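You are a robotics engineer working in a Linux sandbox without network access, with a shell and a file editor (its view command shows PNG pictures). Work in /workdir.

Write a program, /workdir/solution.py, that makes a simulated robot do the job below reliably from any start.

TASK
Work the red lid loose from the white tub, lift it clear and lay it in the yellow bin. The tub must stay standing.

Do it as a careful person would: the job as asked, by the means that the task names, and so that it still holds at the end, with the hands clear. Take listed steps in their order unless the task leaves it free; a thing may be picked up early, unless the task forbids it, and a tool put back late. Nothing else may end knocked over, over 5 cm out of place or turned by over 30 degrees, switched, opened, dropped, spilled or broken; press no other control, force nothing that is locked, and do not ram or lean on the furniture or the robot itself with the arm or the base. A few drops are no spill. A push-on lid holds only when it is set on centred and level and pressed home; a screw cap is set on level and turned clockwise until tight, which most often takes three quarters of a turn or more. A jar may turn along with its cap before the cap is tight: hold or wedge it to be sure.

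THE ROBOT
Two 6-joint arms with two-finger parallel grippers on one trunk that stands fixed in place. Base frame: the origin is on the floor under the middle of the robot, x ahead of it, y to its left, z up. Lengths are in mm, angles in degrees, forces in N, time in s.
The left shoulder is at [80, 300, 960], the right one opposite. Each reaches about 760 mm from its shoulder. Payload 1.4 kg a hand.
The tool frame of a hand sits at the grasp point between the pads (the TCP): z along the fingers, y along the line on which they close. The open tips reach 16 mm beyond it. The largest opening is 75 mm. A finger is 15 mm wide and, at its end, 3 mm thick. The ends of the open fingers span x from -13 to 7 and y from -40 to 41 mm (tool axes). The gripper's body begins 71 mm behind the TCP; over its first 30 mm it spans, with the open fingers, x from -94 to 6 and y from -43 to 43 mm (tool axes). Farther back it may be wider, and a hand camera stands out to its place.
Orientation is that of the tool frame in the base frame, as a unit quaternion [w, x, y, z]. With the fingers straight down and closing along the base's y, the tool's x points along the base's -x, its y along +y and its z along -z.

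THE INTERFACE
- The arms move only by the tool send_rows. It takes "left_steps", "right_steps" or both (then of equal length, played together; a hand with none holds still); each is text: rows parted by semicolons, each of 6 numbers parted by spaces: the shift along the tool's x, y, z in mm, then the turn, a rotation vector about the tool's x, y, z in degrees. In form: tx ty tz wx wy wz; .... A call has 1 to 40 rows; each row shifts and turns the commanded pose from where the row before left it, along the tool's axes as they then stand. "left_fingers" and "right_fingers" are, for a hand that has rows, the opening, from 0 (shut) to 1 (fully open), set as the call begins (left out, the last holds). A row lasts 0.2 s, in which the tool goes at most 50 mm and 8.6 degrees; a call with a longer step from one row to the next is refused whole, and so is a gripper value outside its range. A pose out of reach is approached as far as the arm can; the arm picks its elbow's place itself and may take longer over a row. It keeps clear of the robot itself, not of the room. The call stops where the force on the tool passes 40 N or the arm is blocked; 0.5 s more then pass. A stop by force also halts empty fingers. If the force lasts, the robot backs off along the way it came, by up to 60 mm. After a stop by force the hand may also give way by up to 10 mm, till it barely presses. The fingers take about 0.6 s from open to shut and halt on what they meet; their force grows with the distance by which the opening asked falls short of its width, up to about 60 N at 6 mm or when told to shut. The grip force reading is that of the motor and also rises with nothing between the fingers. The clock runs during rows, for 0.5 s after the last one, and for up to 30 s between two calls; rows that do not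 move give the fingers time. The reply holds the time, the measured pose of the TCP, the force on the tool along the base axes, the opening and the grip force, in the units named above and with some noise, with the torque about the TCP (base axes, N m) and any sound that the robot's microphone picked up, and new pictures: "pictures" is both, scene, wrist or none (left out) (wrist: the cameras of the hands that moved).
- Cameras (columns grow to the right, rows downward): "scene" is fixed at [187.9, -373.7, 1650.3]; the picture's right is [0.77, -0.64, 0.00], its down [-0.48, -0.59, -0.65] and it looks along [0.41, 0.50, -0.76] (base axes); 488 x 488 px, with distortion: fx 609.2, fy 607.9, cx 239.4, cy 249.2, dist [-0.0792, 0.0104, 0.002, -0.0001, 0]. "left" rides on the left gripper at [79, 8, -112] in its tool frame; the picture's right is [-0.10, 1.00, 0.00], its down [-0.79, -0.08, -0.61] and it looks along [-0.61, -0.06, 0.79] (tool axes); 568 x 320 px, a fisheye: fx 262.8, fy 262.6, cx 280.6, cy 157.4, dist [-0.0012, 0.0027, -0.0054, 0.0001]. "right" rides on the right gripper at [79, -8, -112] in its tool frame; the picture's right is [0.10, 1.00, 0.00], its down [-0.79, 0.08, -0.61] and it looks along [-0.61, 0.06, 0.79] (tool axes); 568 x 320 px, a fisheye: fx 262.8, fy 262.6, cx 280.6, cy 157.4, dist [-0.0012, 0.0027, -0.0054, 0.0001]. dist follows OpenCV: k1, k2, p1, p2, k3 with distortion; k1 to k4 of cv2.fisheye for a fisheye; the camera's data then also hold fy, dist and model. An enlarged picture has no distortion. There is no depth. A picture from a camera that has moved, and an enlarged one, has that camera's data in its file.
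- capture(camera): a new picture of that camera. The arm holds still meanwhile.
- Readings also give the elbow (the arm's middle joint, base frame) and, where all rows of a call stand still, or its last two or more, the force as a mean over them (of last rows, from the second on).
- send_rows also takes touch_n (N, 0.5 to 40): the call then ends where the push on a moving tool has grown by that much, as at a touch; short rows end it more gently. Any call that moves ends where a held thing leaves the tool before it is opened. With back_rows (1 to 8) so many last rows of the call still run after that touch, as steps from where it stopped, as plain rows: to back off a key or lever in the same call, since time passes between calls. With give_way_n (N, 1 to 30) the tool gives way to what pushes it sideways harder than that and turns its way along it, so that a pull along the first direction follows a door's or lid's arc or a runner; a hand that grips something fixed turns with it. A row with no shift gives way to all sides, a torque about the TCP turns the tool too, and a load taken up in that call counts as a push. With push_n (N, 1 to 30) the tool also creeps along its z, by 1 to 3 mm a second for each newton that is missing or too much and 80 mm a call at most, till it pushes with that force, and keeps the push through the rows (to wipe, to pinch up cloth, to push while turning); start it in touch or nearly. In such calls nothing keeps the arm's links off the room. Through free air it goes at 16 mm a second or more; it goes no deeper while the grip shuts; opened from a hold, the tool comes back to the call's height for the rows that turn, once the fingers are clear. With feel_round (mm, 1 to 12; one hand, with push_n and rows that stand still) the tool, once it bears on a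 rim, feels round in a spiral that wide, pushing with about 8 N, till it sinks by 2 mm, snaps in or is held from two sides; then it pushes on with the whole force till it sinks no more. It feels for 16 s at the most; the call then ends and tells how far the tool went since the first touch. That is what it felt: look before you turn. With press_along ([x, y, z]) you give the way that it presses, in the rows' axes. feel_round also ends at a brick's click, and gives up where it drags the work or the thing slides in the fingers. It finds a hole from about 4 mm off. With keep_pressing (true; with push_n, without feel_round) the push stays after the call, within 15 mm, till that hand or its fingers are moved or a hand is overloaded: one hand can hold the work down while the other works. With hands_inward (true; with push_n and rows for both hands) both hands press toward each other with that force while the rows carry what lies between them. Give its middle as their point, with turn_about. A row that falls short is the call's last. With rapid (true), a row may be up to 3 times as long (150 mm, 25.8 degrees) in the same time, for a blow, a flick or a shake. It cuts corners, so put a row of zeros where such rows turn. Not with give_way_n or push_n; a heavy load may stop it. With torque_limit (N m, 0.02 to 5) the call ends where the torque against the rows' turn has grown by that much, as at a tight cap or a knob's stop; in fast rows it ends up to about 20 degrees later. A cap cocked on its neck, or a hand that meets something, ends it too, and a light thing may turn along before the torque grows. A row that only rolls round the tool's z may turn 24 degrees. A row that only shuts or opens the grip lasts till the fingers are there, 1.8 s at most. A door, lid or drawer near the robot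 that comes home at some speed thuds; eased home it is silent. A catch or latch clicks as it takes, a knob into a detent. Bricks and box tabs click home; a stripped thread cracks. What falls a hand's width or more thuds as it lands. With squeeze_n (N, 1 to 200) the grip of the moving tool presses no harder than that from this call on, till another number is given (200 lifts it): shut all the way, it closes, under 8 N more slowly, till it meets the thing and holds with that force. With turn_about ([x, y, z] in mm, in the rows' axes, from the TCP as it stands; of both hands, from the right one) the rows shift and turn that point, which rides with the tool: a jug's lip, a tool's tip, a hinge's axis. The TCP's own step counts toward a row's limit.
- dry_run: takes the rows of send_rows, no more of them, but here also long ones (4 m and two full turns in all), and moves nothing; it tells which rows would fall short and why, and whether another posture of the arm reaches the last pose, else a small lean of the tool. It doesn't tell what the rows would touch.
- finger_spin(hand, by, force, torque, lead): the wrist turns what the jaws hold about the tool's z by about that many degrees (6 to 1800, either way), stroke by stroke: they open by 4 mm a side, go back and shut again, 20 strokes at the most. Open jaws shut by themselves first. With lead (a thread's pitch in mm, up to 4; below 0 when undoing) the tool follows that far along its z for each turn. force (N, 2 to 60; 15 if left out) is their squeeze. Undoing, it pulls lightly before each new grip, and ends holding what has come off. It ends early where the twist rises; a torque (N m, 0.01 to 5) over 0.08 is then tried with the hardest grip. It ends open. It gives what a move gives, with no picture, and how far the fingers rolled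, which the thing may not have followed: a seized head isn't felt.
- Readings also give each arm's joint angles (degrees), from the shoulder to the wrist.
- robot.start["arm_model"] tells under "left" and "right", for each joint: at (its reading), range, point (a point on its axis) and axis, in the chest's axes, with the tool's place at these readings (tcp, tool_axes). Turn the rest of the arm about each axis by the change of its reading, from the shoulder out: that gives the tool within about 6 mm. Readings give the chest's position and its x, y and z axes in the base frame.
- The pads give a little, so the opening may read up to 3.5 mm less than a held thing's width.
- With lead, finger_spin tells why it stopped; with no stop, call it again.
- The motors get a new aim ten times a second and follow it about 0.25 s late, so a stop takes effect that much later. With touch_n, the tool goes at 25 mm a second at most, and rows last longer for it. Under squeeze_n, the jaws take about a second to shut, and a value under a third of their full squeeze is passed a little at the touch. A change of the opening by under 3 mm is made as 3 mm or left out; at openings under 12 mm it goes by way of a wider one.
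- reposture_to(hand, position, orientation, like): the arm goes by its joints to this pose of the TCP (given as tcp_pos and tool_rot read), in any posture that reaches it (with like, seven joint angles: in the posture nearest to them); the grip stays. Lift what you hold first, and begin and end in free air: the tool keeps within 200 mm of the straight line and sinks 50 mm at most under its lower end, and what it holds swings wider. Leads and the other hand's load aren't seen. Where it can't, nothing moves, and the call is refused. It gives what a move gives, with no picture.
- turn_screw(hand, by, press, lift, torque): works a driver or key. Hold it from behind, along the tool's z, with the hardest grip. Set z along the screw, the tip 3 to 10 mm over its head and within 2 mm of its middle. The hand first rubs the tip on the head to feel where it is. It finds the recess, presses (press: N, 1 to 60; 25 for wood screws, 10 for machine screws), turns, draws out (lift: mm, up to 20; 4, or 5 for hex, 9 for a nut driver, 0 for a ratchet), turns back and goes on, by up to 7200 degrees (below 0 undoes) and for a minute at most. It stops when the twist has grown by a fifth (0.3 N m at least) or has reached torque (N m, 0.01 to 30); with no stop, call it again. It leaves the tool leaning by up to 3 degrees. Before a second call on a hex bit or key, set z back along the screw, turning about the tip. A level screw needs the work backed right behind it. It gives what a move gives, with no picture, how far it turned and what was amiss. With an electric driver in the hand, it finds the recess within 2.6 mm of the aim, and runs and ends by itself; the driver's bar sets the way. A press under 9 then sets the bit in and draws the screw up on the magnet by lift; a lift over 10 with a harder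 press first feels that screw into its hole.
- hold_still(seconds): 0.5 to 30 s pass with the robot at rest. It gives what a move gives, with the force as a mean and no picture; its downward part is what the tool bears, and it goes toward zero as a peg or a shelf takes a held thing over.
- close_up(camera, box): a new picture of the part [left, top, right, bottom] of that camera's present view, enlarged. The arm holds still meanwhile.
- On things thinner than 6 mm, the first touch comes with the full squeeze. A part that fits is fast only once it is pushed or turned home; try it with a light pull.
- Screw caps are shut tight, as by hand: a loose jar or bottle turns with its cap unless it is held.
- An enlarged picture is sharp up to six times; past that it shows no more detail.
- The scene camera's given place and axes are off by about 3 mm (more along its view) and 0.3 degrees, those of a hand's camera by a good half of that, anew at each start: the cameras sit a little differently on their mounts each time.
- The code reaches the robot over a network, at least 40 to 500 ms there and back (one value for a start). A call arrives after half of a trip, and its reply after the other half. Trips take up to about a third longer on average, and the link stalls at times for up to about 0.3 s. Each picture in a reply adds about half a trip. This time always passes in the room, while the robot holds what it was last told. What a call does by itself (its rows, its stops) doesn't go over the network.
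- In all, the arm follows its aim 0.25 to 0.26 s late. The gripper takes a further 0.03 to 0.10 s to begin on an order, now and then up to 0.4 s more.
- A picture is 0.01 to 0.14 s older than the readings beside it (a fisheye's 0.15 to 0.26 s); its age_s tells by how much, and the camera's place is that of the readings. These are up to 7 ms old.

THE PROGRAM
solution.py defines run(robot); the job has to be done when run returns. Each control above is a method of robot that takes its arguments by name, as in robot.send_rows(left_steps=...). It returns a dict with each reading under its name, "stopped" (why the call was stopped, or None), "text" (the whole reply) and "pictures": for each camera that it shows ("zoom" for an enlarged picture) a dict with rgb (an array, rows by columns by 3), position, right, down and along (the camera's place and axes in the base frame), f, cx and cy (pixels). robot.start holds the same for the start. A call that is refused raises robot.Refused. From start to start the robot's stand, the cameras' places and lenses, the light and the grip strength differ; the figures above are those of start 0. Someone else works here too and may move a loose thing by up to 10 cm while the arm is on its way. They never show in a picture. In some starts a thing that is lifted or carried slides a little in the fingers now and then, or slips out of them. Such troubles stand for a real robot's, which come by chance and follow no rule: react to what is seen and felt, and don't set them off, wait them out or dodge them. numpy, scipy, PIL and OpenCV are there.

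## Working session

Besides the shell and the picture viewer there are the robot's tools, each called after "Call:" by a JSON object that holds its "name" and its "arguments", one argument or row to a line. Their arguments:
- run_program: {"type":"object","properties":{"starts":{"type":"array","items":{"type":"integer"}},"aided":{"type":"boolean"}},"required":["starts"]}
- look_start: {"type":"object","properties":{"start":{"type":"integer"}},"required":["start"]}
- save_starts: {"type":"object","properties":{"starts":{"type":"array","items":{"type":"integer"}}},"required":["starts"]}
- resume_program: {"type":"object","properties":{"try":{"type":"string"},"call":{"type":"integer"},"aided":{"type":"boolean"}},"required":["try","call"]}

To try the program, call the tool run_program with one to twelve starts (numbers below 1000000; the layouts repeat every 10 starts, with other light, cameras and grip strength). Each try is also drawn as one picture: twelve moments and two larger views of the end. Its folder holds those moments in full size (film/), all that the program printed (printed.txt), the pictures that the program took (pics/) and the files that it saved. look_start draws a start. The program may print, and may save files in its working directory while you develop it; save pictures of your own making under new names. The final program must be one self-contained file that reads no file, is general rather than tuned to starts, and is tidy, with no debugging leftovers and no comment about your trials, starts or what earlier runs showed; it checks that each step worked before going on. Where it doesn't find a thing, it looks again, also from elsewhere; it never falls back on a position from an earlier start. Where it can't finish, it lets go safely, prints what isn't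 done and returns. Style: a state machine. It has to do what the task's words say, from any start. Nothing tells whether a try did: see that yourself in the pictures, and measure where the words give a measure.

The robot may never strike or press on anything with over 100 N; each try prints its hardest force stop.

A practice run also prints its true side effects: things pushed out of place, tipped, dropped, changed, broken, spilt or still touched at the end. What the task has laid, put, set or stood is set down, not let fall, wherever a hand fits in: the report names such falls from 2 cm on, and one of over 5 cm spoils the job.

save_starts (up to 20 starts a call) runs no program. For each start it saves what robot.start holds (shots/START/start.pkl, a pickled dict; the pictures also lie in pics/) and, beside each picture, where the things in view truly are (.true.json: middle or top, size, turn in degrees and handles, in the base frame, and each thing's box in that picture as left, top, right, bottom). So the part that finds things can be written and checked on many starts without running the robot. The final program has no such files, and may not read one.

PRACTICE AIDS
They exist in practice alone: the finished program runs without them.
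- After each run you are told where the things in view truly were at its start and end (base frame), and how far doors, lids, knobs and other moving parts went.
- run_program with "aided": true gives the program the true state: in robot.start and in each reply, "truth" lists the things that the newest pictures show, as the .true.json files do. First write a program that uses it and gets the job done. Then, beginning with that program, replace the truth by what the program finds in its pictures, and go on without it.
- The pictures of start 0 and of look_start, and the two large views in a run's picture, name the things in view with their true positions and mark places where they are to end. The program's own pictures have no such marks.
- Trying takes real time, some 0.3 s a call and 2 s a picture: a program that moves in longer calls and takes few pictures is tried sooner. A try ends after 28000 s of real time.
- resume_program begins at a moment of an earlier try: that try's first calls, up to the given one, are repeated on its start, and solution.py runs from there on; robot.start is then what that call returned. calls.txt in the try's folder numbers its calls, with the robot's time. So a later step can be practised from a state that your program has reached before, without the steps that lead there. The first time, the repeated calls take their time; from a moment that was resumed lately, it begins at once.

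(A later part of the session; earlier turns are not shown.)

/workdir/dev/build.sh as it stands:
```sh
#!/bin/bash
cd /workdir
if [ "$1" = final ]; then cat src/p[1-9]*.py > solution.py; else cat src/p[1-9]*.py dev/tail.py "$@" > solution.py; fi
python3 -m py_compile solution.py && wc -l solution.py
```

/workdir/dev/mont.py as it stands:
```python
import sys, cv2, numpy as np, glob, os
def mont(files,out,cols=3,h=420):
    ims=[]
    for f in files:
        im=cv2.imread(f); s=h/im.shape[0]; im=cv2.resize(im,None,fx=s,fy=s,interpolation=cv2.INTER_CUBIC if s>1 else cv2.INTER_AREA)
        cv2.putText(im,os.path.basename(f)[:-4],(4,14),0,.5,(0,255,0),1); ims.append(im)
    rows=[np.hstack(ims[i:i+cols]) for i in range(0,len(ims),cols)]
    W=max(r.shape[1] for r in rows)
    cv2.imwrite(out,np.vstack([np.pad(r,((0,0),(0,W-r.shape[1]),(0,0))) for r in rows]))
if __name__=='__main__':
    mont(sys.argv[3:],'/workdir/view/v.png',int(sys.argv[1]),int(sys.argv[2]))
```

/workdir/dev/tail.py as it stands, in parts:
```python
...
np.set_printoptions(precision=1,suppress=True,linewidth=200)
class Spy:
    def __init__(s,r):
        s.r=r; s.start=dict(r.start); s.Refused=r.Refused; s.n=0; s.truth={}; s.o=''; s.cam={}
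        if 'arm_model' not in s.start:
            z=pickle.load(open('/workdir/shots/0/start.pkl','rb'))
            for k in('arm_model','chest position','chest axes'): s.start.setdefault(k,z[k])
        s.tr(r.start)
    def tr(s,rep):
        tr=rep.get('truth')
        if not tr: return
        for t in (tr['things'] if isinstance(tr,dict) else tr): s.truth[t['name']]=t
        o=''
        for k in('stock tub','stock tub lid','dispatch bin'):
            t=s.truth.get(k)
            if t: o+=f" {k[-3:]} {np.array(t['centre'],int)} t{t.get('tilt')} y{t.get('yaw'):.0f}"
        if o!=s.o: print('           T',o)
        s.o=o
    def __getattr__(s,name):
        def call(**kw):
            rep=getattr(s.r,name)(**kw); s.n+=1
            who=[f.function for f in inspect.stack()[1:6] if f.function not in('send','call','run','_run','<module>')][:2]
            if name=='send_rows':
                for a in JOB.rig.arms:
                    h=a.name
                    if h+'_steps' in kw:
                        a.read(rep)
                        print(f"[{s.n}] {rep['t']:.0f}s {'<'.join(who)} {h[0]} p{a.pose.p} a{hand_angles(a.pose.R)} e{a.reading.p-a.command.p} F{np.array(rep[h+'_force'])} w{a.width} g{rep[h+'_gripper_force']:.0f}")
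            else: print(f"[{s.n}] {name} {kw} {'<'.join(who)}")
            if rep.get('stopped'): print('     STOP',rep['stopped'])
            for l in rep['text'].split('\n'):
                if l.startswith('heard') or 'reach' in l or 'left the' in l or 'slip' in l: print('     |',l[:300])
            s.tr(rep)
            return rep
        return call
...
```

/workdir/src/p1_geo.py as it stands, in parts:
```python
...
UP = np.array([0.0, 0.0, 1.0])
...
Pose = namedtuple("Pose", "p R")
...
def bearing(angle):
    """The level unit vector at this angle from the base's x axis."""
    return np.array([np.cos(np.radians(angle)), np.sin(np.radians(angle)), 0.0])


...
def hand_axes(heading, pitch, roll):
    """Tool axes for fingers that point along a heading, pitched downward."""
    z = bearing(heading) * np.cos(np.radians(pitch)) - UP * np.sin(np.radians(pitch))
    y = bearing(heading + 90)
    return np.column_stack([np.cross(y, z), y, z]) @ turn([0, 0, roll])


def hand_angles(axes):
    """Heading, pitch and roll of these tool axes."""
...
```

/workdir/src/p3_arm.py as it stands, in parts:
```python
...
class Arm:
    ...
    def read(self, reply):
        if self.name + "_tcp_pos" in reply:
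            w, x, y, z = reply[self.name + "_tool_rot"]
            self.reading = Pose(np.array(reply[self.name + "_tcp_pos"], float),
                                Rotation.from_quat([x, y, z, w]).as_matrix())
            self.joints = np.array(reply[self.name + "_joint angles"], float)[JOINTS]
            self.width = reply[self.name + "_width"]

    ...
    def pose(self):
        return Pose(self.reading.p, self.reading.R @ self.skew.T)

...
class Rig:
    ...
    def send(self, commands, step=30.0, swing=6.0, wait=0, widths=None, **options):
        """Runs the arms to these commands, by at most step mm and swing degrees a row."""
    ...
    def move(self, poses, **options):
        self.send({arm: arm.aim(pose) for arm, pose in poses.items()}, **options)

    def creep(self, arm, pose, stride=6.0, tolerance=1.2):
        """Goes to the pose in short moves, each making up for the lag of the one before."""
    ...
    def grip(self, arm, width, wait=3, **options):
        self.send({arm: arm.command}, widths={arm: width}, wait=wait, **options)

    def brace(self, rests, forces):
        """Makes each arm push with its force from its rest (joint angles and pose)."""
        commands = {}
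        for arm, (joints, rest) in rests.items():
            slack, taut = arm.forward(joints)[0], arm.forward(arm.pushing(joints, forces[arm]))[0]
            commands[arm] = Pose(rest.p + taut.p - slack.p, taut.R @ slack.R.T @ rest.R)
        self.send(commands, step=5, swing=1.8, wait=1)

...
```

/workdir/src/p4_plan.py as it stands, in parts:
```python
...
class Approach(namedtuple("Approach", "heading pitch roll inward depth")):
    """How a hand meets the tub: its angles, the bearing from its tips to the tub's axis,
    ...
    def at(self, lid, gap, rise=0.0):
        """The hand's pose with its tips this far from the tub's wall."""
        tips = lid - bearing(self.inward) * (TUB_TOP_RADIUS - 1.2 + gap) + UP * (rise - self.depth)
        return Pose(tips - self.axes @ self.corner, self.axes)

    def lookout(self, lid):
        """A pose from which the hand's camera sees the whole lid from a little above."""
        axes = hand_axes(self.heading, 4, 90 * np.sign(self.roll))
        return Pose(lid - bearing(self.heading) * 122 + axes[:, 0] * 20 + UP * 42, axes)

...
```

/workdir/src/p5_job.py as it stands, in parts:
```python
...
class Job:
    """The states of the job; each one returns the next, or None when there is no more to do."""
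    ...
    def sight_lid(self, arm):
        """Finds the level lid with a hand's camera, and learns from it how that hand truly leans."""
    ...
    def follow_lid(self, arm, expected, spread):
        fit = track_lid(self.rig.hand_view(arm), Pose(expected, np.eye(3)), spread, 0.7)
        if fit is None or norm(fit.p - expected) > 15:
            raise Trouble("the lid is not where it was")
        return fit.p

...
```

View /workdir/view/v.png

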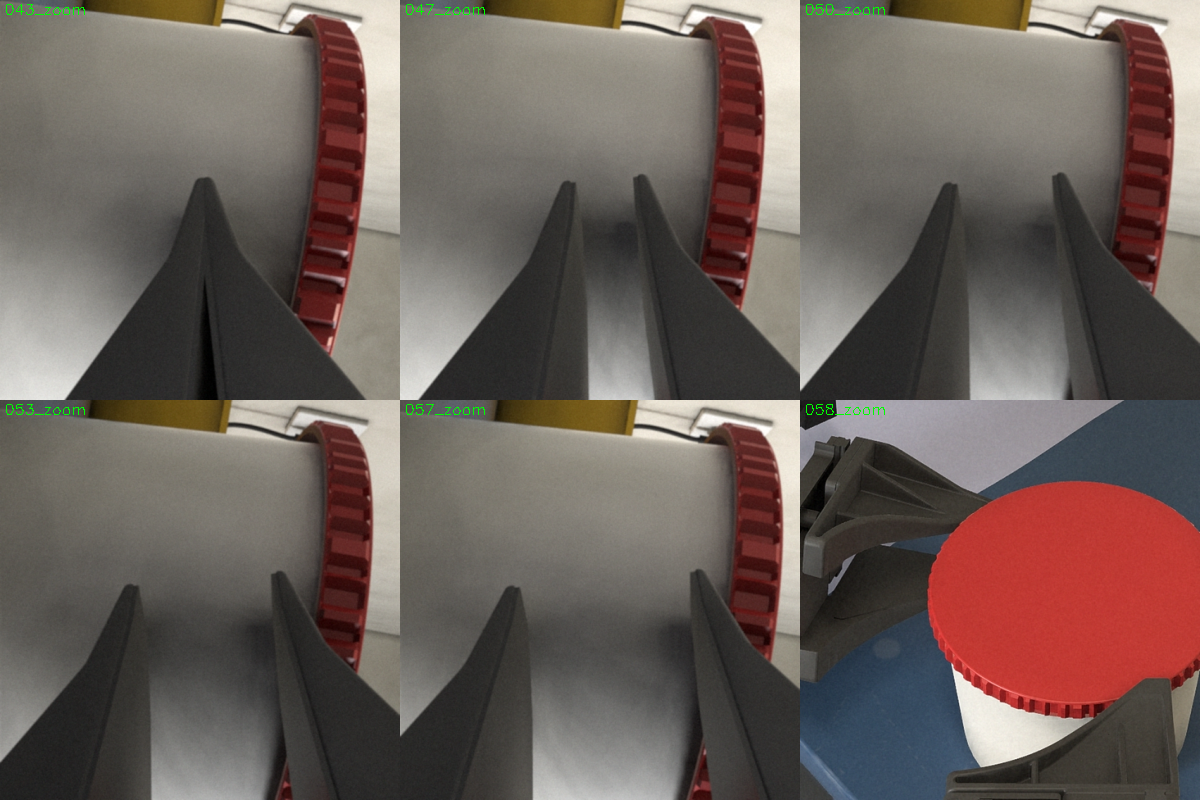

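```bash
cd /workdir; cat > dev/x2_base.py <<'EOF'
def attempt(job,r,pry,N,lid,fline,widths=(6,10,14,18,22,26,30),down=4,zoom=False):
    rig=job.rig; left,right=job.left,job.right
    rig.creep(left,pry.at(lid,6),stride=12,tolerance=2)
    rig.creep(left,pry.at(lid,0))
    rests={arm:(arm.joints,arm.reading) for arm in rig.arms}
    across=bearing(fline)
    rig.popped=False
    for share in (0.3,1.0):
        rig.brace(rests,{left:-across*N*share,right:(across*N-UP*down*N/15)*share})
    for w in widths:
        rig.grip(left,w,wait=1)
        if zoom: r.close_up(camera='left',box=[210,60,350,200])
        if rig.popped: break
    print('RESULT',np.array(pry),'N',N,'popped',rig.popped,'w',left.width)
    if rig.popped: return True
    rig.send({left:rests[left][1],right:rests[right][1]},step=6,swing=2.5)
    rig.move({left:pry.at(lid,8)},step=8,widths={left:0})
    return False
def mk(heading,slant,lean,depth,pitch=0):
    lead=np.sin(np.radians(lean))+np.sin(np.radians(pitch))*np.cos(np.radians(slant))
    return Approach(heading,pitch,-90-np.degrees(np.arcsin(lead/np.sin(np.radians(slant)))),heading-slant,depth)
def sweep(robot,pry,Ns,fline=76,**kw):
    r=Spy(robot); job=Job(r); rig=job.rig; left=job.left
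    lid=np.array([598,104,903.])
    lo=pry.lookout(lid)
    if hand_angles(left.pose.R)[2]>0:
        rig.move({left:Pose(lo.p+[-40,60,110],hand_axes(-40,30,80))},widths={left:0})
        rig.move({left:Pose(lo.p+[-40,60,110],hand_axes(-40,30,-80))},swing=8)
    rig.move({left:lo},step=15,wait=1)
    lid=job.sight_lid(left)
    rig.move({left:pry.lookout(lid)},step=15,wait=1)
    lid=job.sight_lid(left)
    rig.creep(left,pry.at(lid,22),stride=30,tolerance=3)
    for N in Ns:
        lid=job.follow_lid(left,lid,3)
        if attempt(job,r,pry,N,lid,fline,**kw): break
    r.close_up(camera='left',box=[210,60,350,200])
    r.close_up(camera='scene',box=[160,200,280,320])
EOF
cat > dev/x2.py <<'EOF'
def run(robot):
    sweep(robot,mk(-68,26,9,17),(8,11,14,17,20))
EOF
dev/build.sh dev/x2_base.py dev/x2.py
```

```text
823 solution.py
```

Call:
{"name": "resume_program", "arguments": {
  "try": "011_start0",
  "call": 22,
  "aided": true
}}

```text
start 0: the program ran to its end; ended at 174 s after 101 calls; force stops 0; side effects: stock tub is still touched; stock tub/cap is still touched; picture: runs/013_start0/film.png
truly, at the start (base frame, mm): stock tub middle [600.0, 100.0, 850.0], turned 90.0 degrees; dispatch bin middle [640.0, -170.0, 840.0], turned 90.0 degrees; stock tub lid middle [600.0, 100.0, 898.0], turned 90.0 degrees; cut lining piece middle [659.0, 411.0, 800.0], its own corners [[805.0, 264.0, 800.0], [786.0, 564.0, 800.0], [523.0, 554.0, 800.0], [541.0, 254.0, 800.0]], 100% lying open; top thread cupboard drawer middle [621.0, 350.0, 630.0], slid to 0.0 (shut 0.0, open 308.0); impulse sealer cord middle [698.0, -552.0, 895.0]
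truly, at the end (base frame, mm): stock tub middle [601.0, 107.0, 853.0], turned 93.0 degrees; stock tub lid middle [601.0, 105.0, 901.0], turned 92.0 degrees; dispatch bin middle [640.0, -170.0, 840.0], turned 90.0 degrees; cut lining piece middle [659.0, 411.0, 800.0], its own corners [[805.0, 264.0, 800.0], [786.0, 564.0, 800.0], [523.0, 554.0, 800.0], [541.0, 254.0, 800.0]], 100% lying open; top thread cupboard drawer middle [621.0, 350.0, 630.0], slid to 0.0 (shut 0.0, open 308.0)
truly, parts that move: top thread cupboard drawer slides from 0 (shut) to 308 (open) mm: 0 at the start, 0 to 0 on the way, 0 at the end
 -1.5 -86.4] e[ 16.7 -22.3  15.5] F[-2.5 -5.8  2.9] w9.9 g60
           T  tub [601 108 852] t2 y91 lid [601 106 900] t2 y91 bin [ 640 -170  840] t0 y90
[90] 158s brace<attempt l p[585.  182.7 883.7] a[ -69.8    0.1 -111.4] e[41.  61.3  3.8] F[ 2.8 17.5 -1.4] w0.0 g41
[90] 158s brace<attempt r p[572.5  34.7 902.7] a[ 52.2  -1.4 -86.2] e[ 65.  -70.3  48.6] F[ -4.9 -18.3   5.9] w9.9 g60
           T  tub [600 108 851] t1 y92 lid [600 107 899] t1 y92 bin [ 640 -170  840] t0 y90
[91] 159s grip<attempt l p[582.1 182.4 882.9] a[ -70.8    0.3 -111.3] e[38.1 61.   3. ] F[ 1.9 17.3 -1.6] w6.5 g3
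           T  tub [599 108 852] t2 y93 lid [600 107 899] t2 y92 bin [ 640 -170  840] t0 y90
[92] 160s grip<attempt l p[581.3 182.1 882.6] a[ -71.    -0.  -111.7] e[37.3 60.7  2.7] F[-0.3 17.2 -0.2] w10.3 g0
           T  tub [599 109 852] t2 y93 lid [600 107 900] t2 y92 bin [ 640 -170  840] t0 y90
[93] 162s grip<attempt l p[580.3 181.8 882.4] a[ -71.2   -0.1 -111.6] e[36.3 60.4  2.5] F[ 3.  17.2 -2. ] w14.1 g0
[94] 163s grip<attempt l p[579.7 181.8 882. ] a[ -71.5    0.  -111.7] e[35.7 60.4  2.1] F[ 1.9 17.6 -2.3] w17.8 g0
           T  tub [599 109 853] t3 y93 lid [600 107 900] t3 y92 bin [ 640 -170  840] t0 y90
[95] 164s grip<attempt l p[578.6 181.5 880.9] a[ -71.5    0.  -111.7] e[34.6 60.1  1. ] F[ 3.5 16.9 -3.1] w21.9 g0
           T  tub [599 109 853] t3 y93 lid [600 107 901] t3 y92 bin [ 640 -170  840] t0 y90
[96] 166s grip<attempt l p[578.  181.2 880.2] a[ -71.7    0.1 -111.8] e[34.  59.8  0.3] F[ 3.1 17.2 -2. ] w25.8 g0
           T  tub [600 109 853] t3 y93 lid [600 107 901] t3 y92 bin [ 640 -170  840] t0 y90
[97] 167s grip<attempt l p[577.2 180.8 879. ] a[ -72.1    0.3 -112.1] e[33.2 59.4 -0.9] F[ 3.  18.1 -2.8] w30.0 g1
           T  tub [599 109 853] t3 y94 lid [600 107 901] t3 y92 bin [ 640 -170  840] t0 y90
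RESULT [ -68.     0.  -110.9  -94.    17. ] N 20 popped False w 30.0
[98] 172s attempt<sweep l p[588.3 191.  883.8] a[ -68.6    0.  -111. ] e[-4.3 -0.8 -2.2] F[ 4.8  0.3 -5.9] w29.8 g1
[98] 172s attempt<sweep r p[579.2  24.8 903.7] a[ 50.2  -1.5 -86.3] e[ 1.1 -0.7 -0.1] F[-0.4 -0.2  0.8] w10.0 g60
           T  tub [601 107 853] t3 y93 lid [601 105 901] t3 y92 bin [ 640 -170  840] t0 y90
[99] 173s move<attempt l p[590.  196.9 884.1] a[ -67.9    0.1 -110.9] e[-3.7 -3.7 -1.2] F[-2.1  0.2 -0.2] w0.0 g46
[100] close_up {'camera': 'left', 'box': [210, 60, 350, 200]} sweep<_run_code
[101] close_up {'camera': 'scene', 'box': [160, 200, 280, 320]} sweep<_run_code
```

```bash
cd /workdir; cat runs/013_start0/printed.txt | cut -c1-170; python3 dev/mont.py 2 500 runs/013_start0/pics/*zoom.png
```

```text
           T  tub [601 103 850] t0 y90 lid [601 103 898] t0 y90 bin [ 640 -170  840] t0 y90
[1] 28s move<sweep l p[ 491.3  266.6 1053.8] a[-40.4  29.8  79.5] e[-2.5 -3.  -1.2] F[ 0.3 -1.6 -3.1] w0.0 g46
           T  tub [601 103 851] t0 y90 lid [601 103 898] t0 y90 bin [ 640 -170  840] t0 y90
[2] 33s move<sweep l p[ 490.2  268.3 1062.2] a[-39.3  29.3 -78.7] e[-3.6 -1.3  7.2] F[1.4 0.5 2.7] w0.0 g46
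           T  tub [600 103 851] t1 y90 lid [601 103 898] t1 y90 bin [ 640 -170  840] t0 y90
[3] 36s move<sweep l p[531.5 211.  951.6] a[-67.2   3.8 -89.3] e[-2.3  1.4  6.6] F[-4.4  0.   1.3] w0.0 g46
           T  tub [600 104 851] t1 y90 lid [601 103 898] t1 y90 bin [ 640 -170  840] t0 y90
[4] capture {'camera': 'left'} hand_view<sight_lid
         find_lid [590.8 102.3 900.3] rot[-0.6  2.7  0. ] cost 5.6 mis 0.23 seen 0.99
[5] 38s move<sweep l p[529.6 210.8 948.5] a[-67.2   3.8 -88.9] e[0.7 2.4 4.6] F[ 1.9  0.6 -0.6] w0.0 g46
[6] capture {'camera': 'left'} hand_view<sight_lid
         find_lid [592.8 102.5 902.7] rot[-0.2  0.1  0. ] cost 5.4 mis 0.28 seen 0.99
[7] 39s creep<sweep l p[543.7 209.5 934.4] a[-67.2   2.7 -94.5] e[-2.4  2.6  6.8] F[-1.  -0.7 -1.2] w0.0 g47
           T  tub [600 104 851] t1 y90 lid [601 103 899] t1 y90 bin [ 640 -170  840] t0 y90
[8] 40s creep<sweep l p[563.6 208.  918.6] a[-67.8   1.9 -99.7] e[-2.6  2.9  9.4] F[-3.7  0.9  3.9] w0.0 g46
[9] 42s creep<sweep l p[582.  206.2 899.9] a[ -68.1    1.3 -105.4] e[-1.5  2.9  9.7] F[-5.6  0.1  1.4] w0.0 g46
[10] 43s creep<sweep l p[597.3 205.2 884.7] a[ -68.    -0.4 -111. ] e[-2.3  3.4 11. ] F[ 0.8 -0.3  0.2] w0.0 g46
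           T  tub [600 104 851] t1 y90 lid [601 104 899] t1 y90 bin [ 640 -170  840] t0 y90
[11] capture {'camera': 'left'} hand_view<follow_lid
         track_lid [590.5 105.7 901. ] rot[ 0.2 -0.6  0. ] cost 8.1 mis 0.29 seen 0.63
[12] 45s creep<attempt l p[597.9 197.1 881.9] a[ -68.2   -0.1 -110.9] e[-0.3  2.   9.6] F[0.5 1.  0.6] w0.0 g46
[13] 46s creep<attempt l p[594.2 191.5 876.2] a[ -68.3    0.2 -111.9] e[-0.6  1.7  4. ] F[ 8.2  1.  -4.6] w0.0 g46
[14] 47s creep<attempt l p[592.8 191.7 874.8] a[ -67.9    0.1 -111.5] e[-2.4  1.7 -3. ] F[ 5.6  0.7 -3. ] w0.0 g46
[15] 48s creep<attempt l p[594.3 191.6 882.4] a[ -68.     0.1 -110.7] e[-2.6  1.5 -2.5] F[ 1.6  1.1 -2.8] w0.0 g46
[16] 49s creep<attempt l p[594.7 187.5 882.5] a[ -68.     0.1 -110.7] e[-2.   3.2 -1.8] F[ 3.   1.8 -2.5] w0.0 g45
[17] 50s creep<attempt l p[595.1 187.1 884.7] a[ -67.9   -0.1 -110.3] e[-1.1  4.5  1.1] F[ 5.   1.9 -3.9] w0.0 g46
           T  tub [601 104 851] t1 y90 lid [601 103 899] t1 y90 bin [ 640 -170  840] t0 y90
[18] 51s creep<attempt l p[595.4 186.6 884.9] a[ -67.4   -0.3 -110.9] e[0.2 5.3 4.1] F[ 2.6  1.1 -1.2] w0.0 g46
           T  tub [601 103 851] t1 y90 lid [602 103 899] t1 y90 bin [ 640 -170  840] t0 y90
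[19] 52s creep<attempt l p[594.9 186.4 884.4] a[ -67.6   -0.2 -110.9] e[1.  5.9 6.7] F[-2.6  0.5  1.3] w0.0 g46
[20] 54s creep<attempt l p[595.1 185.9 879.2] a[ -67.7    0.4 -110.8] e[2.  6.  4.1] F[-2.   1.1  1.2] w0.0 g46
           T  tub [601 103 851] t1 y90 lid [602 103 899] t1 y89 bin [ 640 -170  840] t0 y90
[21] 54s creep<attempt l p[594.5 185.7 881. ] a[ -68.     0.1 -111.1] e[2.4 5.9 3.2] F[-0.5  1.3  0.6] w0.0 g46
           T  tub [601 103 851] t1 y89 lid [602 103 899] t1 y89 bin [ 640 -170  840] t0 y90
[22] 56s brace<attempt l p[593.5 185.2 881.6] a[ -67.9    0.1 -111.2] e[4.4 8.8 1.4] F[ 5.1  2.9 -3. ] w0.0 g46
[22] 56s brace<attempt r p[575.7  24.7 904.9] a[ 50.1  -1.7 -86.4] e[ 6.2 -9.3  6.2] F[-1.8 -2.4  1. ] w9.9 g60
           T  tub [601 103 850] t0 y90 lid [602 103 898] t0 y90 bin [ 640 -170  840] t0 y90
[23] 58s brace<attempt l p[591.7 183.2 881.2] a[ -68.2    0.1 -111.1] e[15.8 27.6  2.7] F[ 2.4  6.3 -2.3] w0.0 g46
[23] 58s brace<attempt r p[574.1  26.7 904.2] a[ 50.6  -1.5 -86.4] e[ 22.6 -31.1  19.6] F[-3.5 -8.5  1.9] w9.9 g60
[24] 60s grip<attempt l p[590.5 182.7 880.7] a[ -68.5    0.  -111.3] e[14.6 27.1  2.2] F[ 4.   7.2 -2.7] w6.1 g1
           T  tub [602 103 851] t1 y90 lid [602 103 898] t1 y90 bin [ 640 -170  840] t0 y90
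[25] 61s grip<attempt l p[589.8 182.8 880.6] a[ -68.7   -0.  -111.4] e[13.9 27.2  2.1] F[ 2.2  6.7 -1.8] w10.0 g0
           T  tub [602 103 851] t1 y90 lid [602 103 899] t1 y90 bin [ 640 -170  840] t0 y90
[26] 62s grip<attempt l p[589.8 182.7 881. ] a[ -68.9    0.1 -111.3] e[13.9 27.1  2.5] F[ 5.9  6.7 -4.8] w13.9 g0
           T  tub [602 103 851] t1 y90 lid [602 103 898] t1 y90 bin [ 640 -170  840] t0 y90
[27] 64s grip<attempt l p[589.1 182.4 881.6] a[ -68.9   -0.2 -111.6] e[13.2 26.8  3.1] F[ 0.1  6.7 -0.3] w17.8 g0
           T  tub [602 103 851] t1 y90 lid [602 103 899] t1 y90 bin [ 640 -170  840] t0 y90
[28] 65s grip<attempt l p[588.8 182.4 880.7] a[ -69.1    0.1 -111.5] e[12.9 26.8  2.2] F[ 2.8  6.8 -1.6] w22.1 g2
[29] 66s grip<attempt l p[588.6 182.7 881.4] a[ -69.1   -0.1 -111.6] e[12.7 27.1  2.9] F[ 1.8  7.  -1.6] w25.8 g0
           T  tub [602 103 852] t1 y90 lid [602 103 899] t1 y90 bin [ 640 -170  840] t0 y90
[30] 68s grip<attempt l p[588.2 182.  879.2] a[ -69.3    0.2 -111.7] e[12.3 26.4  0.7] F[ 2.8  7.1 -2.2] w30.0 g1
           T  tub [602 103 851] t1 y89 lid [602 103 899] t1 y89 bin [ 640 -170  840] t0 y90
RESULT [ -68.     0.  -110.9  -94.    17. ] N 8 popped False w 30.0
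[31] 70s attempt<sweep l p[590.7 186.5 880. ] a[ -68.2    0.1 -111.6] e[-3.8  0.8 -1. ] F[ 2.  -0.6 -3. ] w29.8 g0
[31] 70s attempt<sweep r p[577.4  23.1 904.8] a[ 49.8  -1.8 -86.2] e[ 0.8 -0.2  0. ] F[ 0.7  0.8 -0.3] w9.9 g60
           T  tub [602 103 852] t1 y89 lid [603 102 899] t1 y89 bin [ 640 -170  840] t0 y90
[32] 71s move<attempt l p[593.  191.2 884.5] a[ -67.8   -0.4 -111. ] e[-1.7 -2.6  2.7] F[-1.8 -0.3 -0.5] w0.0 g46
           T  tub [603 103 851] t1 y89 lid [603 102 899] t1 y89 bin [ 640 -170  840] t0 y90
[33] capture {'camera': 'left'} hand_view<follow_lid
         track_lid [590.7 109.1 902.2] rot[ 0.7 -0.7  0. ] cost 8.8 mis 0.30 seen 0.70
[34] 73s creep<attempt l p[595.8 195.4 885.2] a[ -67.7   -0.1 -110.7] e[-0.6 -2.3  4.8] F[-4.1 -0.5  0.4] w0.0 g46
           T  tub [602 103 851] t1 y89 lid [603 102 899] t1 y89 bin [ 640 -170  840] t0 y90
[35] 74s creep<attempt l p[594.8 195.3 884. ] a[ -68.1    0.1 -110.7] e[-0.6 -2.1  5.7] F[-0.4 -0.8  0.4] w0.0 g46
[36] 75s creep<attempt l p[594.7 193.6 884.2] a[ -68.2    0.1 -110.6] e[-0.4 -0.8  6.4] F[ 1.7  0.2 -1.5] w0.0 g45
[37] 76s creep<attempt l p[594.  191.6 884.2] a[ -67.9   -0.1 -110.4] e[-0.8  1.7  7.5] F[-1.1  0.6 -1.7] w0.0 g46
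[38] 77s creep<attempt l p[594.  188.9 883.7] a[ -68.1   -0.1 -110.6] e[-1.1  1.5  8.1] F[-1.2 -0.1 -0.9] w0.0 g46
[39] 79s brace<attempt l p[591.4 185.4 883.2] a[ -68.4   -0.1 -110.9] e[4.8 9.2 0.6] F[ 3.2  2.7 -2.5] w0.0 g46
[39] 79s brace<attempt r p[575.6  25.6 903.8] a[ 50.2  -1.7 -86.3] e[  8.1 -12.3   7.8] F[-2.3 -3.2  3.2] w9.9 g60
           T  tub [602 104 851] t1 y90 lid [602 103 899] t1 y90 bin [ 640 -170  840] t0 y90
[40] 82s brace<attempt l p[588.5 183.  882.1] a[ -69.    -0.1 -111.3] e[20.3 34.8  2. ] F[-0.7  9.  -0.4] w0.0 g46
[40] 82s brace<attempt r p[573.6  28.8 903.2] a[ 51.2  -1.6 -86.4] e[ 31.9 -41.2  26.6] F[ -2.7 -10.2   3.5] w9.9 g60
           T  tub [601 105 851] t1 y90 lid [601 104 898] t1 y90 bin [ 640 -170  840] t0 y90
[41] 83s grip<attempt l p[587.5 182.7 882.6] a[ -69.3   -0.1 -111.3] e[19.3 34.5  2.5] F[ 0.3  9.5 -0.2] w6.3 g1
           T  tub [601 104 851] t1 y90 lid [601 104 898] t1 y90 bin [ 640 -170  840] t0 y90
[42] 84s grip<attempt l p[587.1 182.7 882.6] a[ -69.5   -0.2 -111.3] e[18.9 34.5  2.5] F[ 2.1  8.8 -1. ] w10.0 g0
           T  tub [601 105 851] t1 y90 lid [601 104 899] t1 y90 bin [ 640 -170  840] t0 y90
[43] 86s grip<attempt l p[586.6 182.4 882.4] a[ -69.6   -0.1 -111.3] e[18.4 34.2  2.3] F[-0.6  9.6  1. ] w13.7 g0
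[44] 87s grip<attempt l p[586.1 182.4 882.5] a[ -69.9   -0.2 -111.4] e[17.9 34.2  2.4] F[-0.7  9.2 -1.8] w17.6 g0
[45] 88s grip<attempt l p[585.8 182.2 882.4] a[ -69.9   -0.2 -111.4] e[17.6 34.   2.3] F[ 1.   9.  -0.5] w21.1 g0
[46] 90s grip<attempt l p[585.3 182.1 882.3] a[ -70.1   -0.1 -111.4] e[17.1 33.9  2.2] F[ 1.7  8.4 -1.2] w25.9 g0
           T  tub [601 105 852] t2 y90 lid [602 104 899] t2 y90 bin [ 640 -170  840] t0 y90
[47] 91s grip<attempt l p[584.6 181.7 881.3] a[ -70.2   -0.  -111.7] e[16.4 33.5  1.2] F[ 3.2  9.3 -1.9] w29.5 g0
           T  tub [601 105 852] t2 y90 lid [602 104 900] t2 y90 bin [ 640 -170  840] t0 y90
RESULT [ -68.     0.  -110.9  -94.    17. ] N 11 popped False w 29.5
[48] 94s attempt<sweep l p[588.6 188.5 881.5] a[ -68.8   -0.  -111.5] e[-5.4 -0.4 -2.2] F[-4.8 -1.  -0.1] w29.8 g0
[48] 94s attempt<sweep r p[577.4  23.6 904. ] a[ 50.   -1.7 -86.2] e[ 0.   0.4 -0.4] F[1.5 0.5 0.8] w9.9 g60
           T  tub [602 105 852] t2 y90 lid [602 103 900] t2 y90 bin [ 640 -170  840] t0 y90
[49] 95s move<attempt l p[592.8 195.1 885.1] a[ -68.    -0.1 -110.7] e[-2.1 -2.   2. ] F[ 3.9 -1.1 -3.4] w0.0 g46
[50] capture {'camera': 'left'} hand_view<follow_lid
         track_lid [589.9 110.2 903.6] rot[ 0.8 -1.1  0. ] cost 8.4 mis 0.28 seen 0.69
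[51] 97s creep<attempt l p[593.9 196.7 885.8] a[ -68.    -0.1 -110.8] e[-2.1 -1.6  3.4] F[-6.1 -0.8  1.5] w0.0 g46
[52] 98s creep<attempt l p[594.  195.8 885.6] a[ -68.1   -0.1 -110.7] e[-1.8  0.7  3.8] F[-0.6 -0.7 -0.8] w0.0 g46
[53] 99s creep<attempt l p[593.9 192.6 885.4] a[ -68.1   -0.1 -110.7] e[-1.4  3.1  4.7] F[-1.5  0.1  0.6] w0.0 g46
[54] 100s creep<attempt l p[594.  189.9 883.8] a[ -67.7   -0.1 -111.1] e[-0.8  2.7  4.1] F[4.3 1.1 0. ] w0.0 g46
[55] 102s brace<attempt l p[591.1 186.3 883.6] a[ -68.3   -0.2 -111. ] e[ 6.6 12.5  1.2] F[ 3.9  2.9 -2.9] w0.0 g46
[55] 102s brace<attempt r p[575.4  26.4 903.7] a[ 50.6  -1.7 -86.3] e[ 10.7 -15.6  10.4] F[-1.1 -4.1  2.3] w9.9 g60
           T  tub [601 105 852] t2 y90 lid [601 104 899] t2 y90 bin [ 640 -170  840] t0 y90
[56] 105s brace<attempt l p[588.4 182.6 882.3] a[ -68.7   -0.1 -111. ] e[27.9 43.8  3. ] F[ 1.3 12.8 -0.7] w0.0 g46
[56] 105s brace<attempt r p[572.9  30.2 903. ] a[ 51.4  -1.6 -86.4] e[ 42.2 -51.4  34.2] F[ -4.7 -13.3   4.2] w9.9 g60
           T  tub [601 106 851] t1 y90 lid [601 105 899] t1 y90 bin [ 640 -170  840] t0 y90
[57] 107s grip<attempt l p[586.6 182.5 882.3] a[ -69.2   -0.2 -111.1] e[26.1 43.7  3. ] F[ 5.3 12.5 -2.5] w6.3 g2
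           T  tub [601 105 851] t1 y91 lid [601 105 899] t1 y90 bin [ 640 -170  840] t0 y90
[58] 108s grip<attempt l p[585.4 182.4 881.4] a[ -69.6   -0.1 -111.8] e[24.9 43.6  2.1] F[ 1.6 12.7 -1. ] w10.3 g0
           T  tub [600 106 851] t1 y91 lid [600 105 899] t1 y91 bin [ 640 -170  840] t0 y90
[59] 109s grip<attempt l p[584.9 182.4 880.1] a[ -70.     0.2 -111.5] e[24.4 43.6  0.8] F[ 3.8 12.4 -2.3] w14.5 g2
           T  tub [600 106 851] t1 y91 lid [601 105 899] t1 y91 bin [ 640 -170  840] t0 y90
[60] 110s grip<attempt l p[584.6 182.2 880. ] a[ -70.     0.2 -111.5] e[24.1 43.4  0.7] F[ 4.  11.8 -3.4] w17.4 g0
           T  tub [601 106 851] t1 y91 lid [601 105 899] t1 y91 bin [ 640 -170  840] t0 y90
[61] 111s grip<attempt l p[584.  182.  879.4] a[ -70.     0.2 -111.6] e[23.5 43.2  0.1] F[ 4.8 12.  -2.4] w22.1 g0
           T  tub [601 106 852] t2 y91 lid [601 105 899] t2 y90 bin [ 640 -170  840] t0 y90
[62] 113s grip<attempt l p[583.2 181.8 879.7] a[ -70.2   -0.  -111.7] e[22.7 43.   0.4] F[ 0.2 12.3 -1.6] w25.8 g0
           T  tub [601 106 852] t2 y91 lid [601 105 900] t2 y90 bin [ 640 -170  840] t0 y90
[63] 114s grip<attempt l p[582.7 181.6 879.3] a[ -70.4    0.2 -112. ] e[22.2 42.8  0. ] F[ 1.1 11.9 -1.9] w29.5 g0
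           T  tub [601 106 852] t2 y91 lid [601 105 899] t2 y91 bin [ 640 -170  840] t0 y90
RESULT [ -68.     0.  -110.9  -94.    17. ] N 14 popped False w 29.5
[64] 118s attempt<sweep l p[588.9 188.7 880.8] a[ -68.4    0.  -111.6] e[-5.1 -1.2 -3. ] F[-1.7 -0.7 -1.1] w29.8 g0
[64] 118s attempt<sweep r p[577.2  24.7 904. ] a[ 50.1  -1.7 -86.3] e[-0.2  1.2  0. ] F[-4.5 -4.2  3.3] w9.9 g60
           T  tub [602 105 852] t2 y90 lid [602 104 900] t2 y90 bin [ 640 -170  840] t0 y90
[65] 119s move<attempt l p[591.1 195.6 884.1] a[ -67.7   -0.3 -111. ] e[-2.9 -2.6 -0.4] F[-2.4  0.1  0. ] w0.0 g46
[66] capture {'camera': 'left'} hand_view<follow_lid
         track_lid [589.5 111.  903.6] rot[ 0.8 -1.1  0. ] cost 9.5 mis 0.32 seen 0.70
[67] 120s creep<attempt l p[594.7 197.5 884. ] a[ -68.1    0.4 -110.9] e[-1.8 -2.2 -0.8] F[-1.3 -0.6 -1. ] w0.0 g46
[68] 121s creep<attempt l p[594.7 196.7 887.1] a[ -68.    -0.1 -110.4] e[-1.   0.2  2.1] F[ 1.  -0.5 -0.8] w0.0 g46
           T  tub [602 105 852] t2 y90 lid [602 104 899] t2 y90 bin [ 640 -170  840] t0 y90
[69] 123s creep<attempt l p[592.9 192.  884.5] a[ -68.2    0.  -111. ] e[-1.2  1.2  2.2] F[ 6.   0.6 -5.1] w0.0 g46
[70] 125s brace<attempt l p[589.5 186.8 884.6] a[ -69.    0. -111.] e[ 8.  14.1  1.8] F[ 4.6  4.5 -2.6] w0.0 g46
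[70] 125s brace<attempt r p[575.6  27.8 903.6] a[ 50.8  -1.6 -86.4] e[ 13.7 -18.9  12.5] F[-1.6 -6.8  3.2] w9.9 g60
           T  tub [601 106 851] t1 y91 lid [601 105 899] t1 y90 bin [ 640 -170  840] t0 y90
[71] 129s brace<attempt l p[586.1 182.6 883.3] a[ -69.7   -0.1 -111.4] e[33.7 51.4  4.2] F[ 5.7 14.1 -1.3] w0.0 g46
[71] 129s brace<attempt r p[572.4  32.7 902.8] a[ 51.8  -1.5 -86.4] e[ 53.3 -60.8  41.2] F[ -3.  -15.4   4. ] w9.9 g60
           T  tub [600 107 851] t1 y91 lid [600 106 899] t1 y91 bin [ 640 -170  840] t0 y90
[72] 130s grip<attempt l p[584.3 182.3 883.3] a[ -70.2   -0.2 -111.4] e[31.9 51.1  4.2] F[ 3.9 13.4 -0.7] w6.5 g2
[73] 131s grip<attempt l p[583.6 182.5 883. ] a[ -70.6   -0.  -111.5] e[31.2 51.3  3.9] F[ 2.5 13.7  0.1] w10.0 g0
[74] 133s grip<attempt l p[582.5 182.2 882.9] a[ -70.8   -0.1 -111.6] e[30.1 51.   3.8] F[-0.5 14.1  0.4] w13.9 g0
           T  tub [600 107 852] t2 y91 lid [600 106 899] t2 y91 bin [ 640 -170  840] t0 y90
[75] 134s grip<attempt l p[582.2 181.9 881.2] a[ -71.1    0.3 -111.2] e[29.8 50.7  2.1] F[ 4.5 14.7 -1.7] w18.1 g1
           T  tub [600 107 851] t1 y91 lid [600 106 899] t1 y91 bin [ 640 -170  840] t0 y90
[76] 135s grip<attempt l p[581.  181.9 881.2] a[ -71.2   -0.  -111.7] e[28.6 50.7  2.1] F[ 2.7 14.6 -0.5] w21.8 g0
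           T  tub [600 108 852] t2 y92 lid [600 106 900] t2 y91 bin [ 640 -170  840] t0 y90
[77] 136s grip<attempt l p[580.6 181.7 881. ] a[ -71.4    0.1 -111.7] e[28.2 50.5  1.9] F[ 0.7 14.3 -0.7] w25.5 g0
[78] 137s grip<attempt l p[579.9 181.4 881.2] a[ -71.6    0.1 -111.6] e[27.5 50.2  2.1] F[ 2.1 14.4 -1. ] w29.2 g0
RESULT [ -68.     0.  -110.9  -94.    17. ] N 17 popped False w 29.2
[79] 142s attempt<sweep l p[587.9 190.3 882.3] a[ -69.1   -0.1 -111.4] e[-5.  -1.7 -2.2] F[-3.1 -0.9  0.2] w29.5 g0
[79] 142s attempt<sweep r p[578.1  25.4 903.9] a[ 50.2  -1.5 -86.4] e[ 0.6  1.  -0.2] F[-0.5 -1.   0.5] w9.9 g60
           T  tub [602 107 852] t2 y91 lid [602 105 900] t2 y91 bin [ 640 -170  840] t0 y90
[80] 143s move<attempt l p[590.1 196.2 881.7] a[ -68.5    0.2 -111.3] e[-3.6 -2.8 -2.7] F[-1.2 -0.7 -1.5] w0.0 g41
[81] capture {'camera': 'left'} hand_view<follow_lid
         track_lid [589.5 112.5 904.5] rot[ 1.  -1.3  0. ] cost 10.0 mis 0.32 seen 0.70
[82] 145s creep<attempt l p[593.9 198.4 888.7] a[ -67.9   -0.4 -110.4] e[-3.2 -3.   0.6] F[-1.9 -1.1 -1. ] w0.0 g41
           T  tub [601 107 852] t2 y91 lid [602 105 900] t2 y91 bin [ 640 -170  840] t0 y90
[83] 146s creep<attempt l p[594.2 198.9 888.4] a[ -68.    -0.4 -110.5] e[-2.6 -2.7  3.7] F[-2.  -0.3 -0.2] w0.0 g40
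[84] 147s creep<attempt l p[594.6 198.7 884.1] a[ -68.     0.3 -111.2] e[-1.5 -2.6  2.5] F[ 3.1  0.6 -1.8] w0.0 g40
[85] 148s creep<attempt l p[593.5 197.  881.9] a[ -67.6    0.3 -111.5] e[-1.8 -1.2 -0.3] F[ 3.5  1.2 -1. ] w0.0 g41
[86] 149s creep<attempt l p[593.2 195.4 883.3] a[ -67.8    0.2 -111. ] e[-1.8  1.6 -2.4] F[ 7.2  2.3 -4.4] w0.0 g41
[87] 150s creep<attempt l p[592.5 192.2 887.8] a[ -68.    -0.2 -111.1] e[-2.4  1.2  0.1] F[-3.9 -0.5  1.8] w0.0 g40
[88] 151s creep<attempt l p[592.6 191.8 886. ] a[ -68.     0.1 -110.8] e[-2.9  0.4  0.8] F[-1.7  0.2 -0.6] w0.0 g40
[89] 154s brace<attempt l p[589.  187.8 885.7] a[ -68.6    0.1 -111.2] e[ 9.9 18.6  1.6] F[-0.3  4.4 -0.4] w0.0 g41
[89] 154s brace<attempt r p[576.2  29.3 904. ] a[ 50.9  -1.5 -86.4] e[ 16.7 -22.3  15.5] F[-2.5 -5.8  2.9] w9.9 g60
           T  tub [601 108 852] t2 y91 lid [601 106 900] t2 y91 bin [ 640 -170  840] t0 y90
[90] 158s brace<attempt l p[585.  182.7 883.7] a[ -69.8    0.1 -111.4] e[41.  61.3  3.8] F[ 2.8 17.5 -1.4] w0.0 g41
[90] 158s brace<attempt r p[572.5  34.7 902.7] a[ 52.2  -1.4 -86.2] e[ 65.  -70.3  48.6] F[ -4.9 -18.3   5.9] w9.9 g60
           T  tub [600 108 851] t1 y92 lid [600 107 899] t1 y92 bin [ 640 -170  840] t0 y90
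[91] 159s grip<attempt l p[582.1 182.4 882.9] a[ -70.8    0.3 -111.3] e[38.1 61.   3. ] F[ 1.9 17.3 -1.6] w6.5 g3
           T  tub [599 108 852] t2 y93 lid [600 107 899] t2 y92 bin [ 640 -170  840] t0 y90
[92] 160s grip<attempt l p[581.3 182.1 882.6] a[ -71.    -0.  -111.7] e[37.3 60.7  2.7] F[-0.3 17.2 -0.2] w10.3 g0
           T  tub [599 109 852] t2 y93 lid [600 107 900] t2 y92 bin [ 640 -170  840] t0 y90
[93] 162s grip<attempt l p[580.3 181.8 882.4] a[ -71.2   -0.1 -111.6] e[36.3 60.4  2.5] F[ 3.  17.2 -2. ] w14.1 g0
[94] 163s grip<attempt l p[579.7 181.8 882. ] a[ -71.5    0.  -111.7] e[35.7 60.4  2.1] F[ 1.9 17.6 -2.3] w17.8 g0
           T  tub [599 109 853] t3 y93 lid [600 107 900] t3 y92 bin [ 640 -170  840] t0 y90
[95] 164s grip<attempt l p[578.6 181.5 880.9] a[ -71.5    0.  -111.7] e[34.6 60.1  1. ] F[ 3.5 16.9 -3.1] w21.9 g0
           T  tub [599 109 853] t3 y93 lid [600 107 901] t3 y92 bin [ 640 -170  840] t0 y90
[96] 166s grip<attempt l p[578.  181.2 880.2] a[ -71.7    0.1 -111.8] e[34.  59.8  0.3] F[ 3.1 17.2 -2. ] w25.8 g0
           T  tub [600 109 853] t3 y93 lid [600 107 901] t3 y92 bin [ 640 -170  840] t0 y90
[97] 167s grip<attempt l p[577.2 180.8 879. ] a[ -72.1    0.3 -112.1] e[33.2 59.4 -0.9] F[ 3.  18.1 -2.8] w30.0 g1
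           T  tub [599 109 853] t3 y94 lid [600 107 901] t3 y92 bin [ 640 -170  840] t0 y90
RESULT [ -68.     0.  -110.9  -94.    17. ] N 20 popped False w 30.0
[98] 172s attempt<sweep l p[588.3 191.  883.8] a[ -68.6    0.  -111. ] e[-4.3 -0.8 -2.2] F[ 4.8  0.3 -5.9] w29.8 g1
[98] 172s attempt<sweep r p[579.2  24.8 903.7] a[ 50.2  -1.5 -86.3] e[ 1.1 -0.7 -0.1] F[-0.4 -0.2  0.8] w10.0 g60
           T  tub [601 107 853] t3 y93 lid [601 105 901] t3 y92 bin [ 640 -170  840] t0 y90
[99] 173s move<attempt l p[590.  196.9 884.1] a[ -67.9    0.1 -110.9] e[-3.7 -3.7 -1.2] F[-2.1  0.2 -0.2] w0.0 g46
[100] close_up {'camera': 'left', 'box': [210, 60, 350, 200]} sweep<_run_code
[101] close_up {'camera': 'scene', 'box': [160, 200, 280, 320]} sweep<_run_code
```

View /workdir/view/v.png

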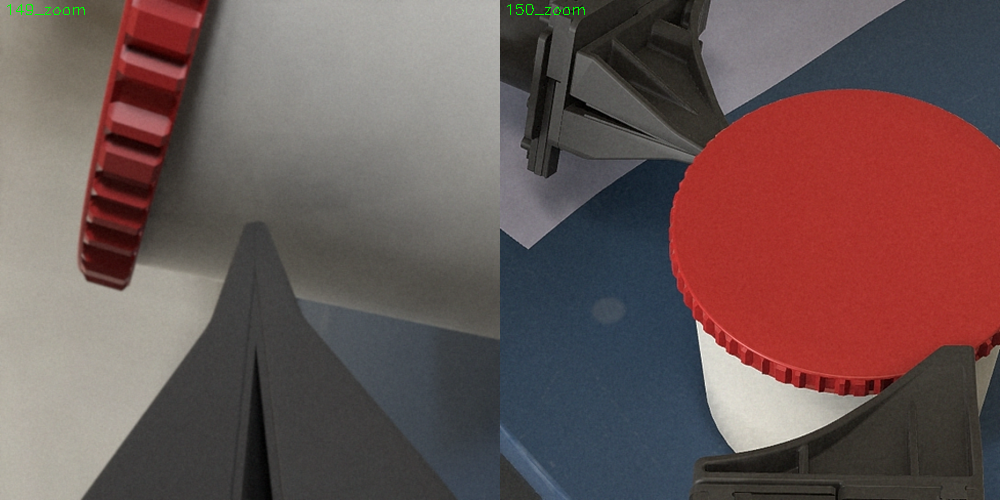

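```bash
cd /workdir; python3 - <<'EOF'
s=open('dev/tail.py').read()
s=s.replace("class Spy:","QUIET=()\nclass Spy:")
s=s.replace("                    if h+'_steps' in kw:\n                        a.read(rep)\n","                    if h+'_steps' in kw and who[0] not in QUIET:\n                        a.read(rep)\n")
s=s.replace("            s.tr(rep)\n            return rep","            if who[0] not in QUIET: s.tr(rep)\n            return rep")
s=s.replace("""        for k in('stock tub','stock tub lid','dispatch bin'):
            t=s.truth.get(k)
            if t: o+=f" {k[-3:]} {np.array(t['centre'],int)} t{t.get('tilt')} y{t.get('yaw'):.0f}"
        if o!=s.o: print('           T',o)
        s.o=o""","""        s.last=getattr(s,'last',{})
        for k in('stock tub','stock tub lid','dispatch bin'):
            t=s.truth.get(k)
            if t:
                x=f" {k[-3:]} {np.array(t['centre'],int)} t{t.get('tilt')} y{t.get('yaw'):.0f}"
                if x!=s.last.get(k): o+=x
                s.last[k]=x
        if o: print('      T',o)""")
open('dev/tail.py','w').write(s)
s=open('dev/x2_base.py').read()
s=s.replace("    across=bearing(fline)\n","    across=bearing(fline)\n    print('REST',left.pose.p,hand_angles(left.pose.R),'goal',pry.at(lid,0).p)\n")
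s="QUIET=('creep','move','hand_view','attempt')\n"+s
open('dev/x2_base.py','w').write(s)
EOF
cat > dev/x2.py <<'EOF'
def run(robot):
    sweep(robot,mk(-45,50,16,14),(8,11,14,17),fline=80,widths=(5,9,13,17,21))
EOF
dev/build.sh dev/x2_base.py dev/x2.py
```

```text
829 solution.py
```

Call:
{"name": "resume_program", "arguments": {
  "try": "013_start0",
  "call": 25,
  "aided": true
}}

```text
start 0: the program crashed; ended at 36 s after 0 calls; force stops 0; side effects: stock tub is still touched; stock tub/cap is still touched; picture: runs/014_start0/film.png
truly, at the start (base frame, mm): stock tub middle [600.0, 100.0, 850.0], turned 90.0 degrees; dispatch bin middle [640.0, -170.0, 840.0], turned 90.0 degrees; stock tub lid middle [600.0, 100.0, 898.0], turned 90.0 degrees; cut lining piece middle [659.0, 411.0, 800.0], its own corners [[805.0, 264.0, 800.0], [786.0, 564.0, 800.0], [523.0, 554.0, 800.0], [541.0, 254.0, 800.0]], 100% lying open; top thread cupboard drawer middle [621.0, 350.0, 630.0], slid to 0.0 (shut 0.0, open 308.0); impulse sealer cord middle [698.0, -552.0, 895.0]
truly, at the end (base frame, mm): stock tub middle [600.0, 104.0, 851.0], turned 90.0 degrees; stock tub lid middle [601.0, 103.0, 898.0], turned 90.0 degrees; dispatch bin middle [640.0, -170.0, 840.0], turned 90.0 degrees; cut lining piece middle [659.0, 411.0, 800.0], its own corners [[805.0, 264.0, 800.0], [786.0, 564.0, 800.0], [523.0, 554.0, 800.0], [541.0, 254.0, 800.0]], 100% lying open; top thread cupboard drawer middle [621.0, 350.0, 630.0], slid to 0.0 (shut 0.0, open 308.0)
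truly, parts that move: top thread cupboard drawer slides from 0 (shut) to 308 (open) mm: 0 at the start, 0 to 0 on the way, 0 at the end
Traceback (most recent call last):
  File "solution.py", line 829, in run
    sweep(robot,mk(-45,50,16,14),(8,11,14,17),fline=80,widths=(5,9,13,17,21))
    ~~~~~^^^^^^^^^^^^^^^^^^^^^^^^^^^^^^^^^^^^^^^^^^^^^^^^^^^^^^^^^^^^^^^^^^^^
  File "solution.py", line 812, in sweep
    r=Spy(robot); job=Job(r); rig=job.rig; left=job.left
  File "solution.py", line 737, in __init__
    s.tr(r.start)
    ~~~~^^^^^^^^^
  File "solution.py", line 748, in tr
    if x!=s.last.get(k): o+=x
          ^^^^^^^^^^
AttributeError: 'function' object has no attribute 'get'
```

```bash
cd /workdir; sed -i "s/        s.last=getattr(s,'last',{})\n//; /s.last=getattr/d; s/s.o=''; s.cam={}/s.last={}/" dev/tail.py; dev/build.sh dev/x2_base.py dev/x2.py
```

```text
828 solution.py
```

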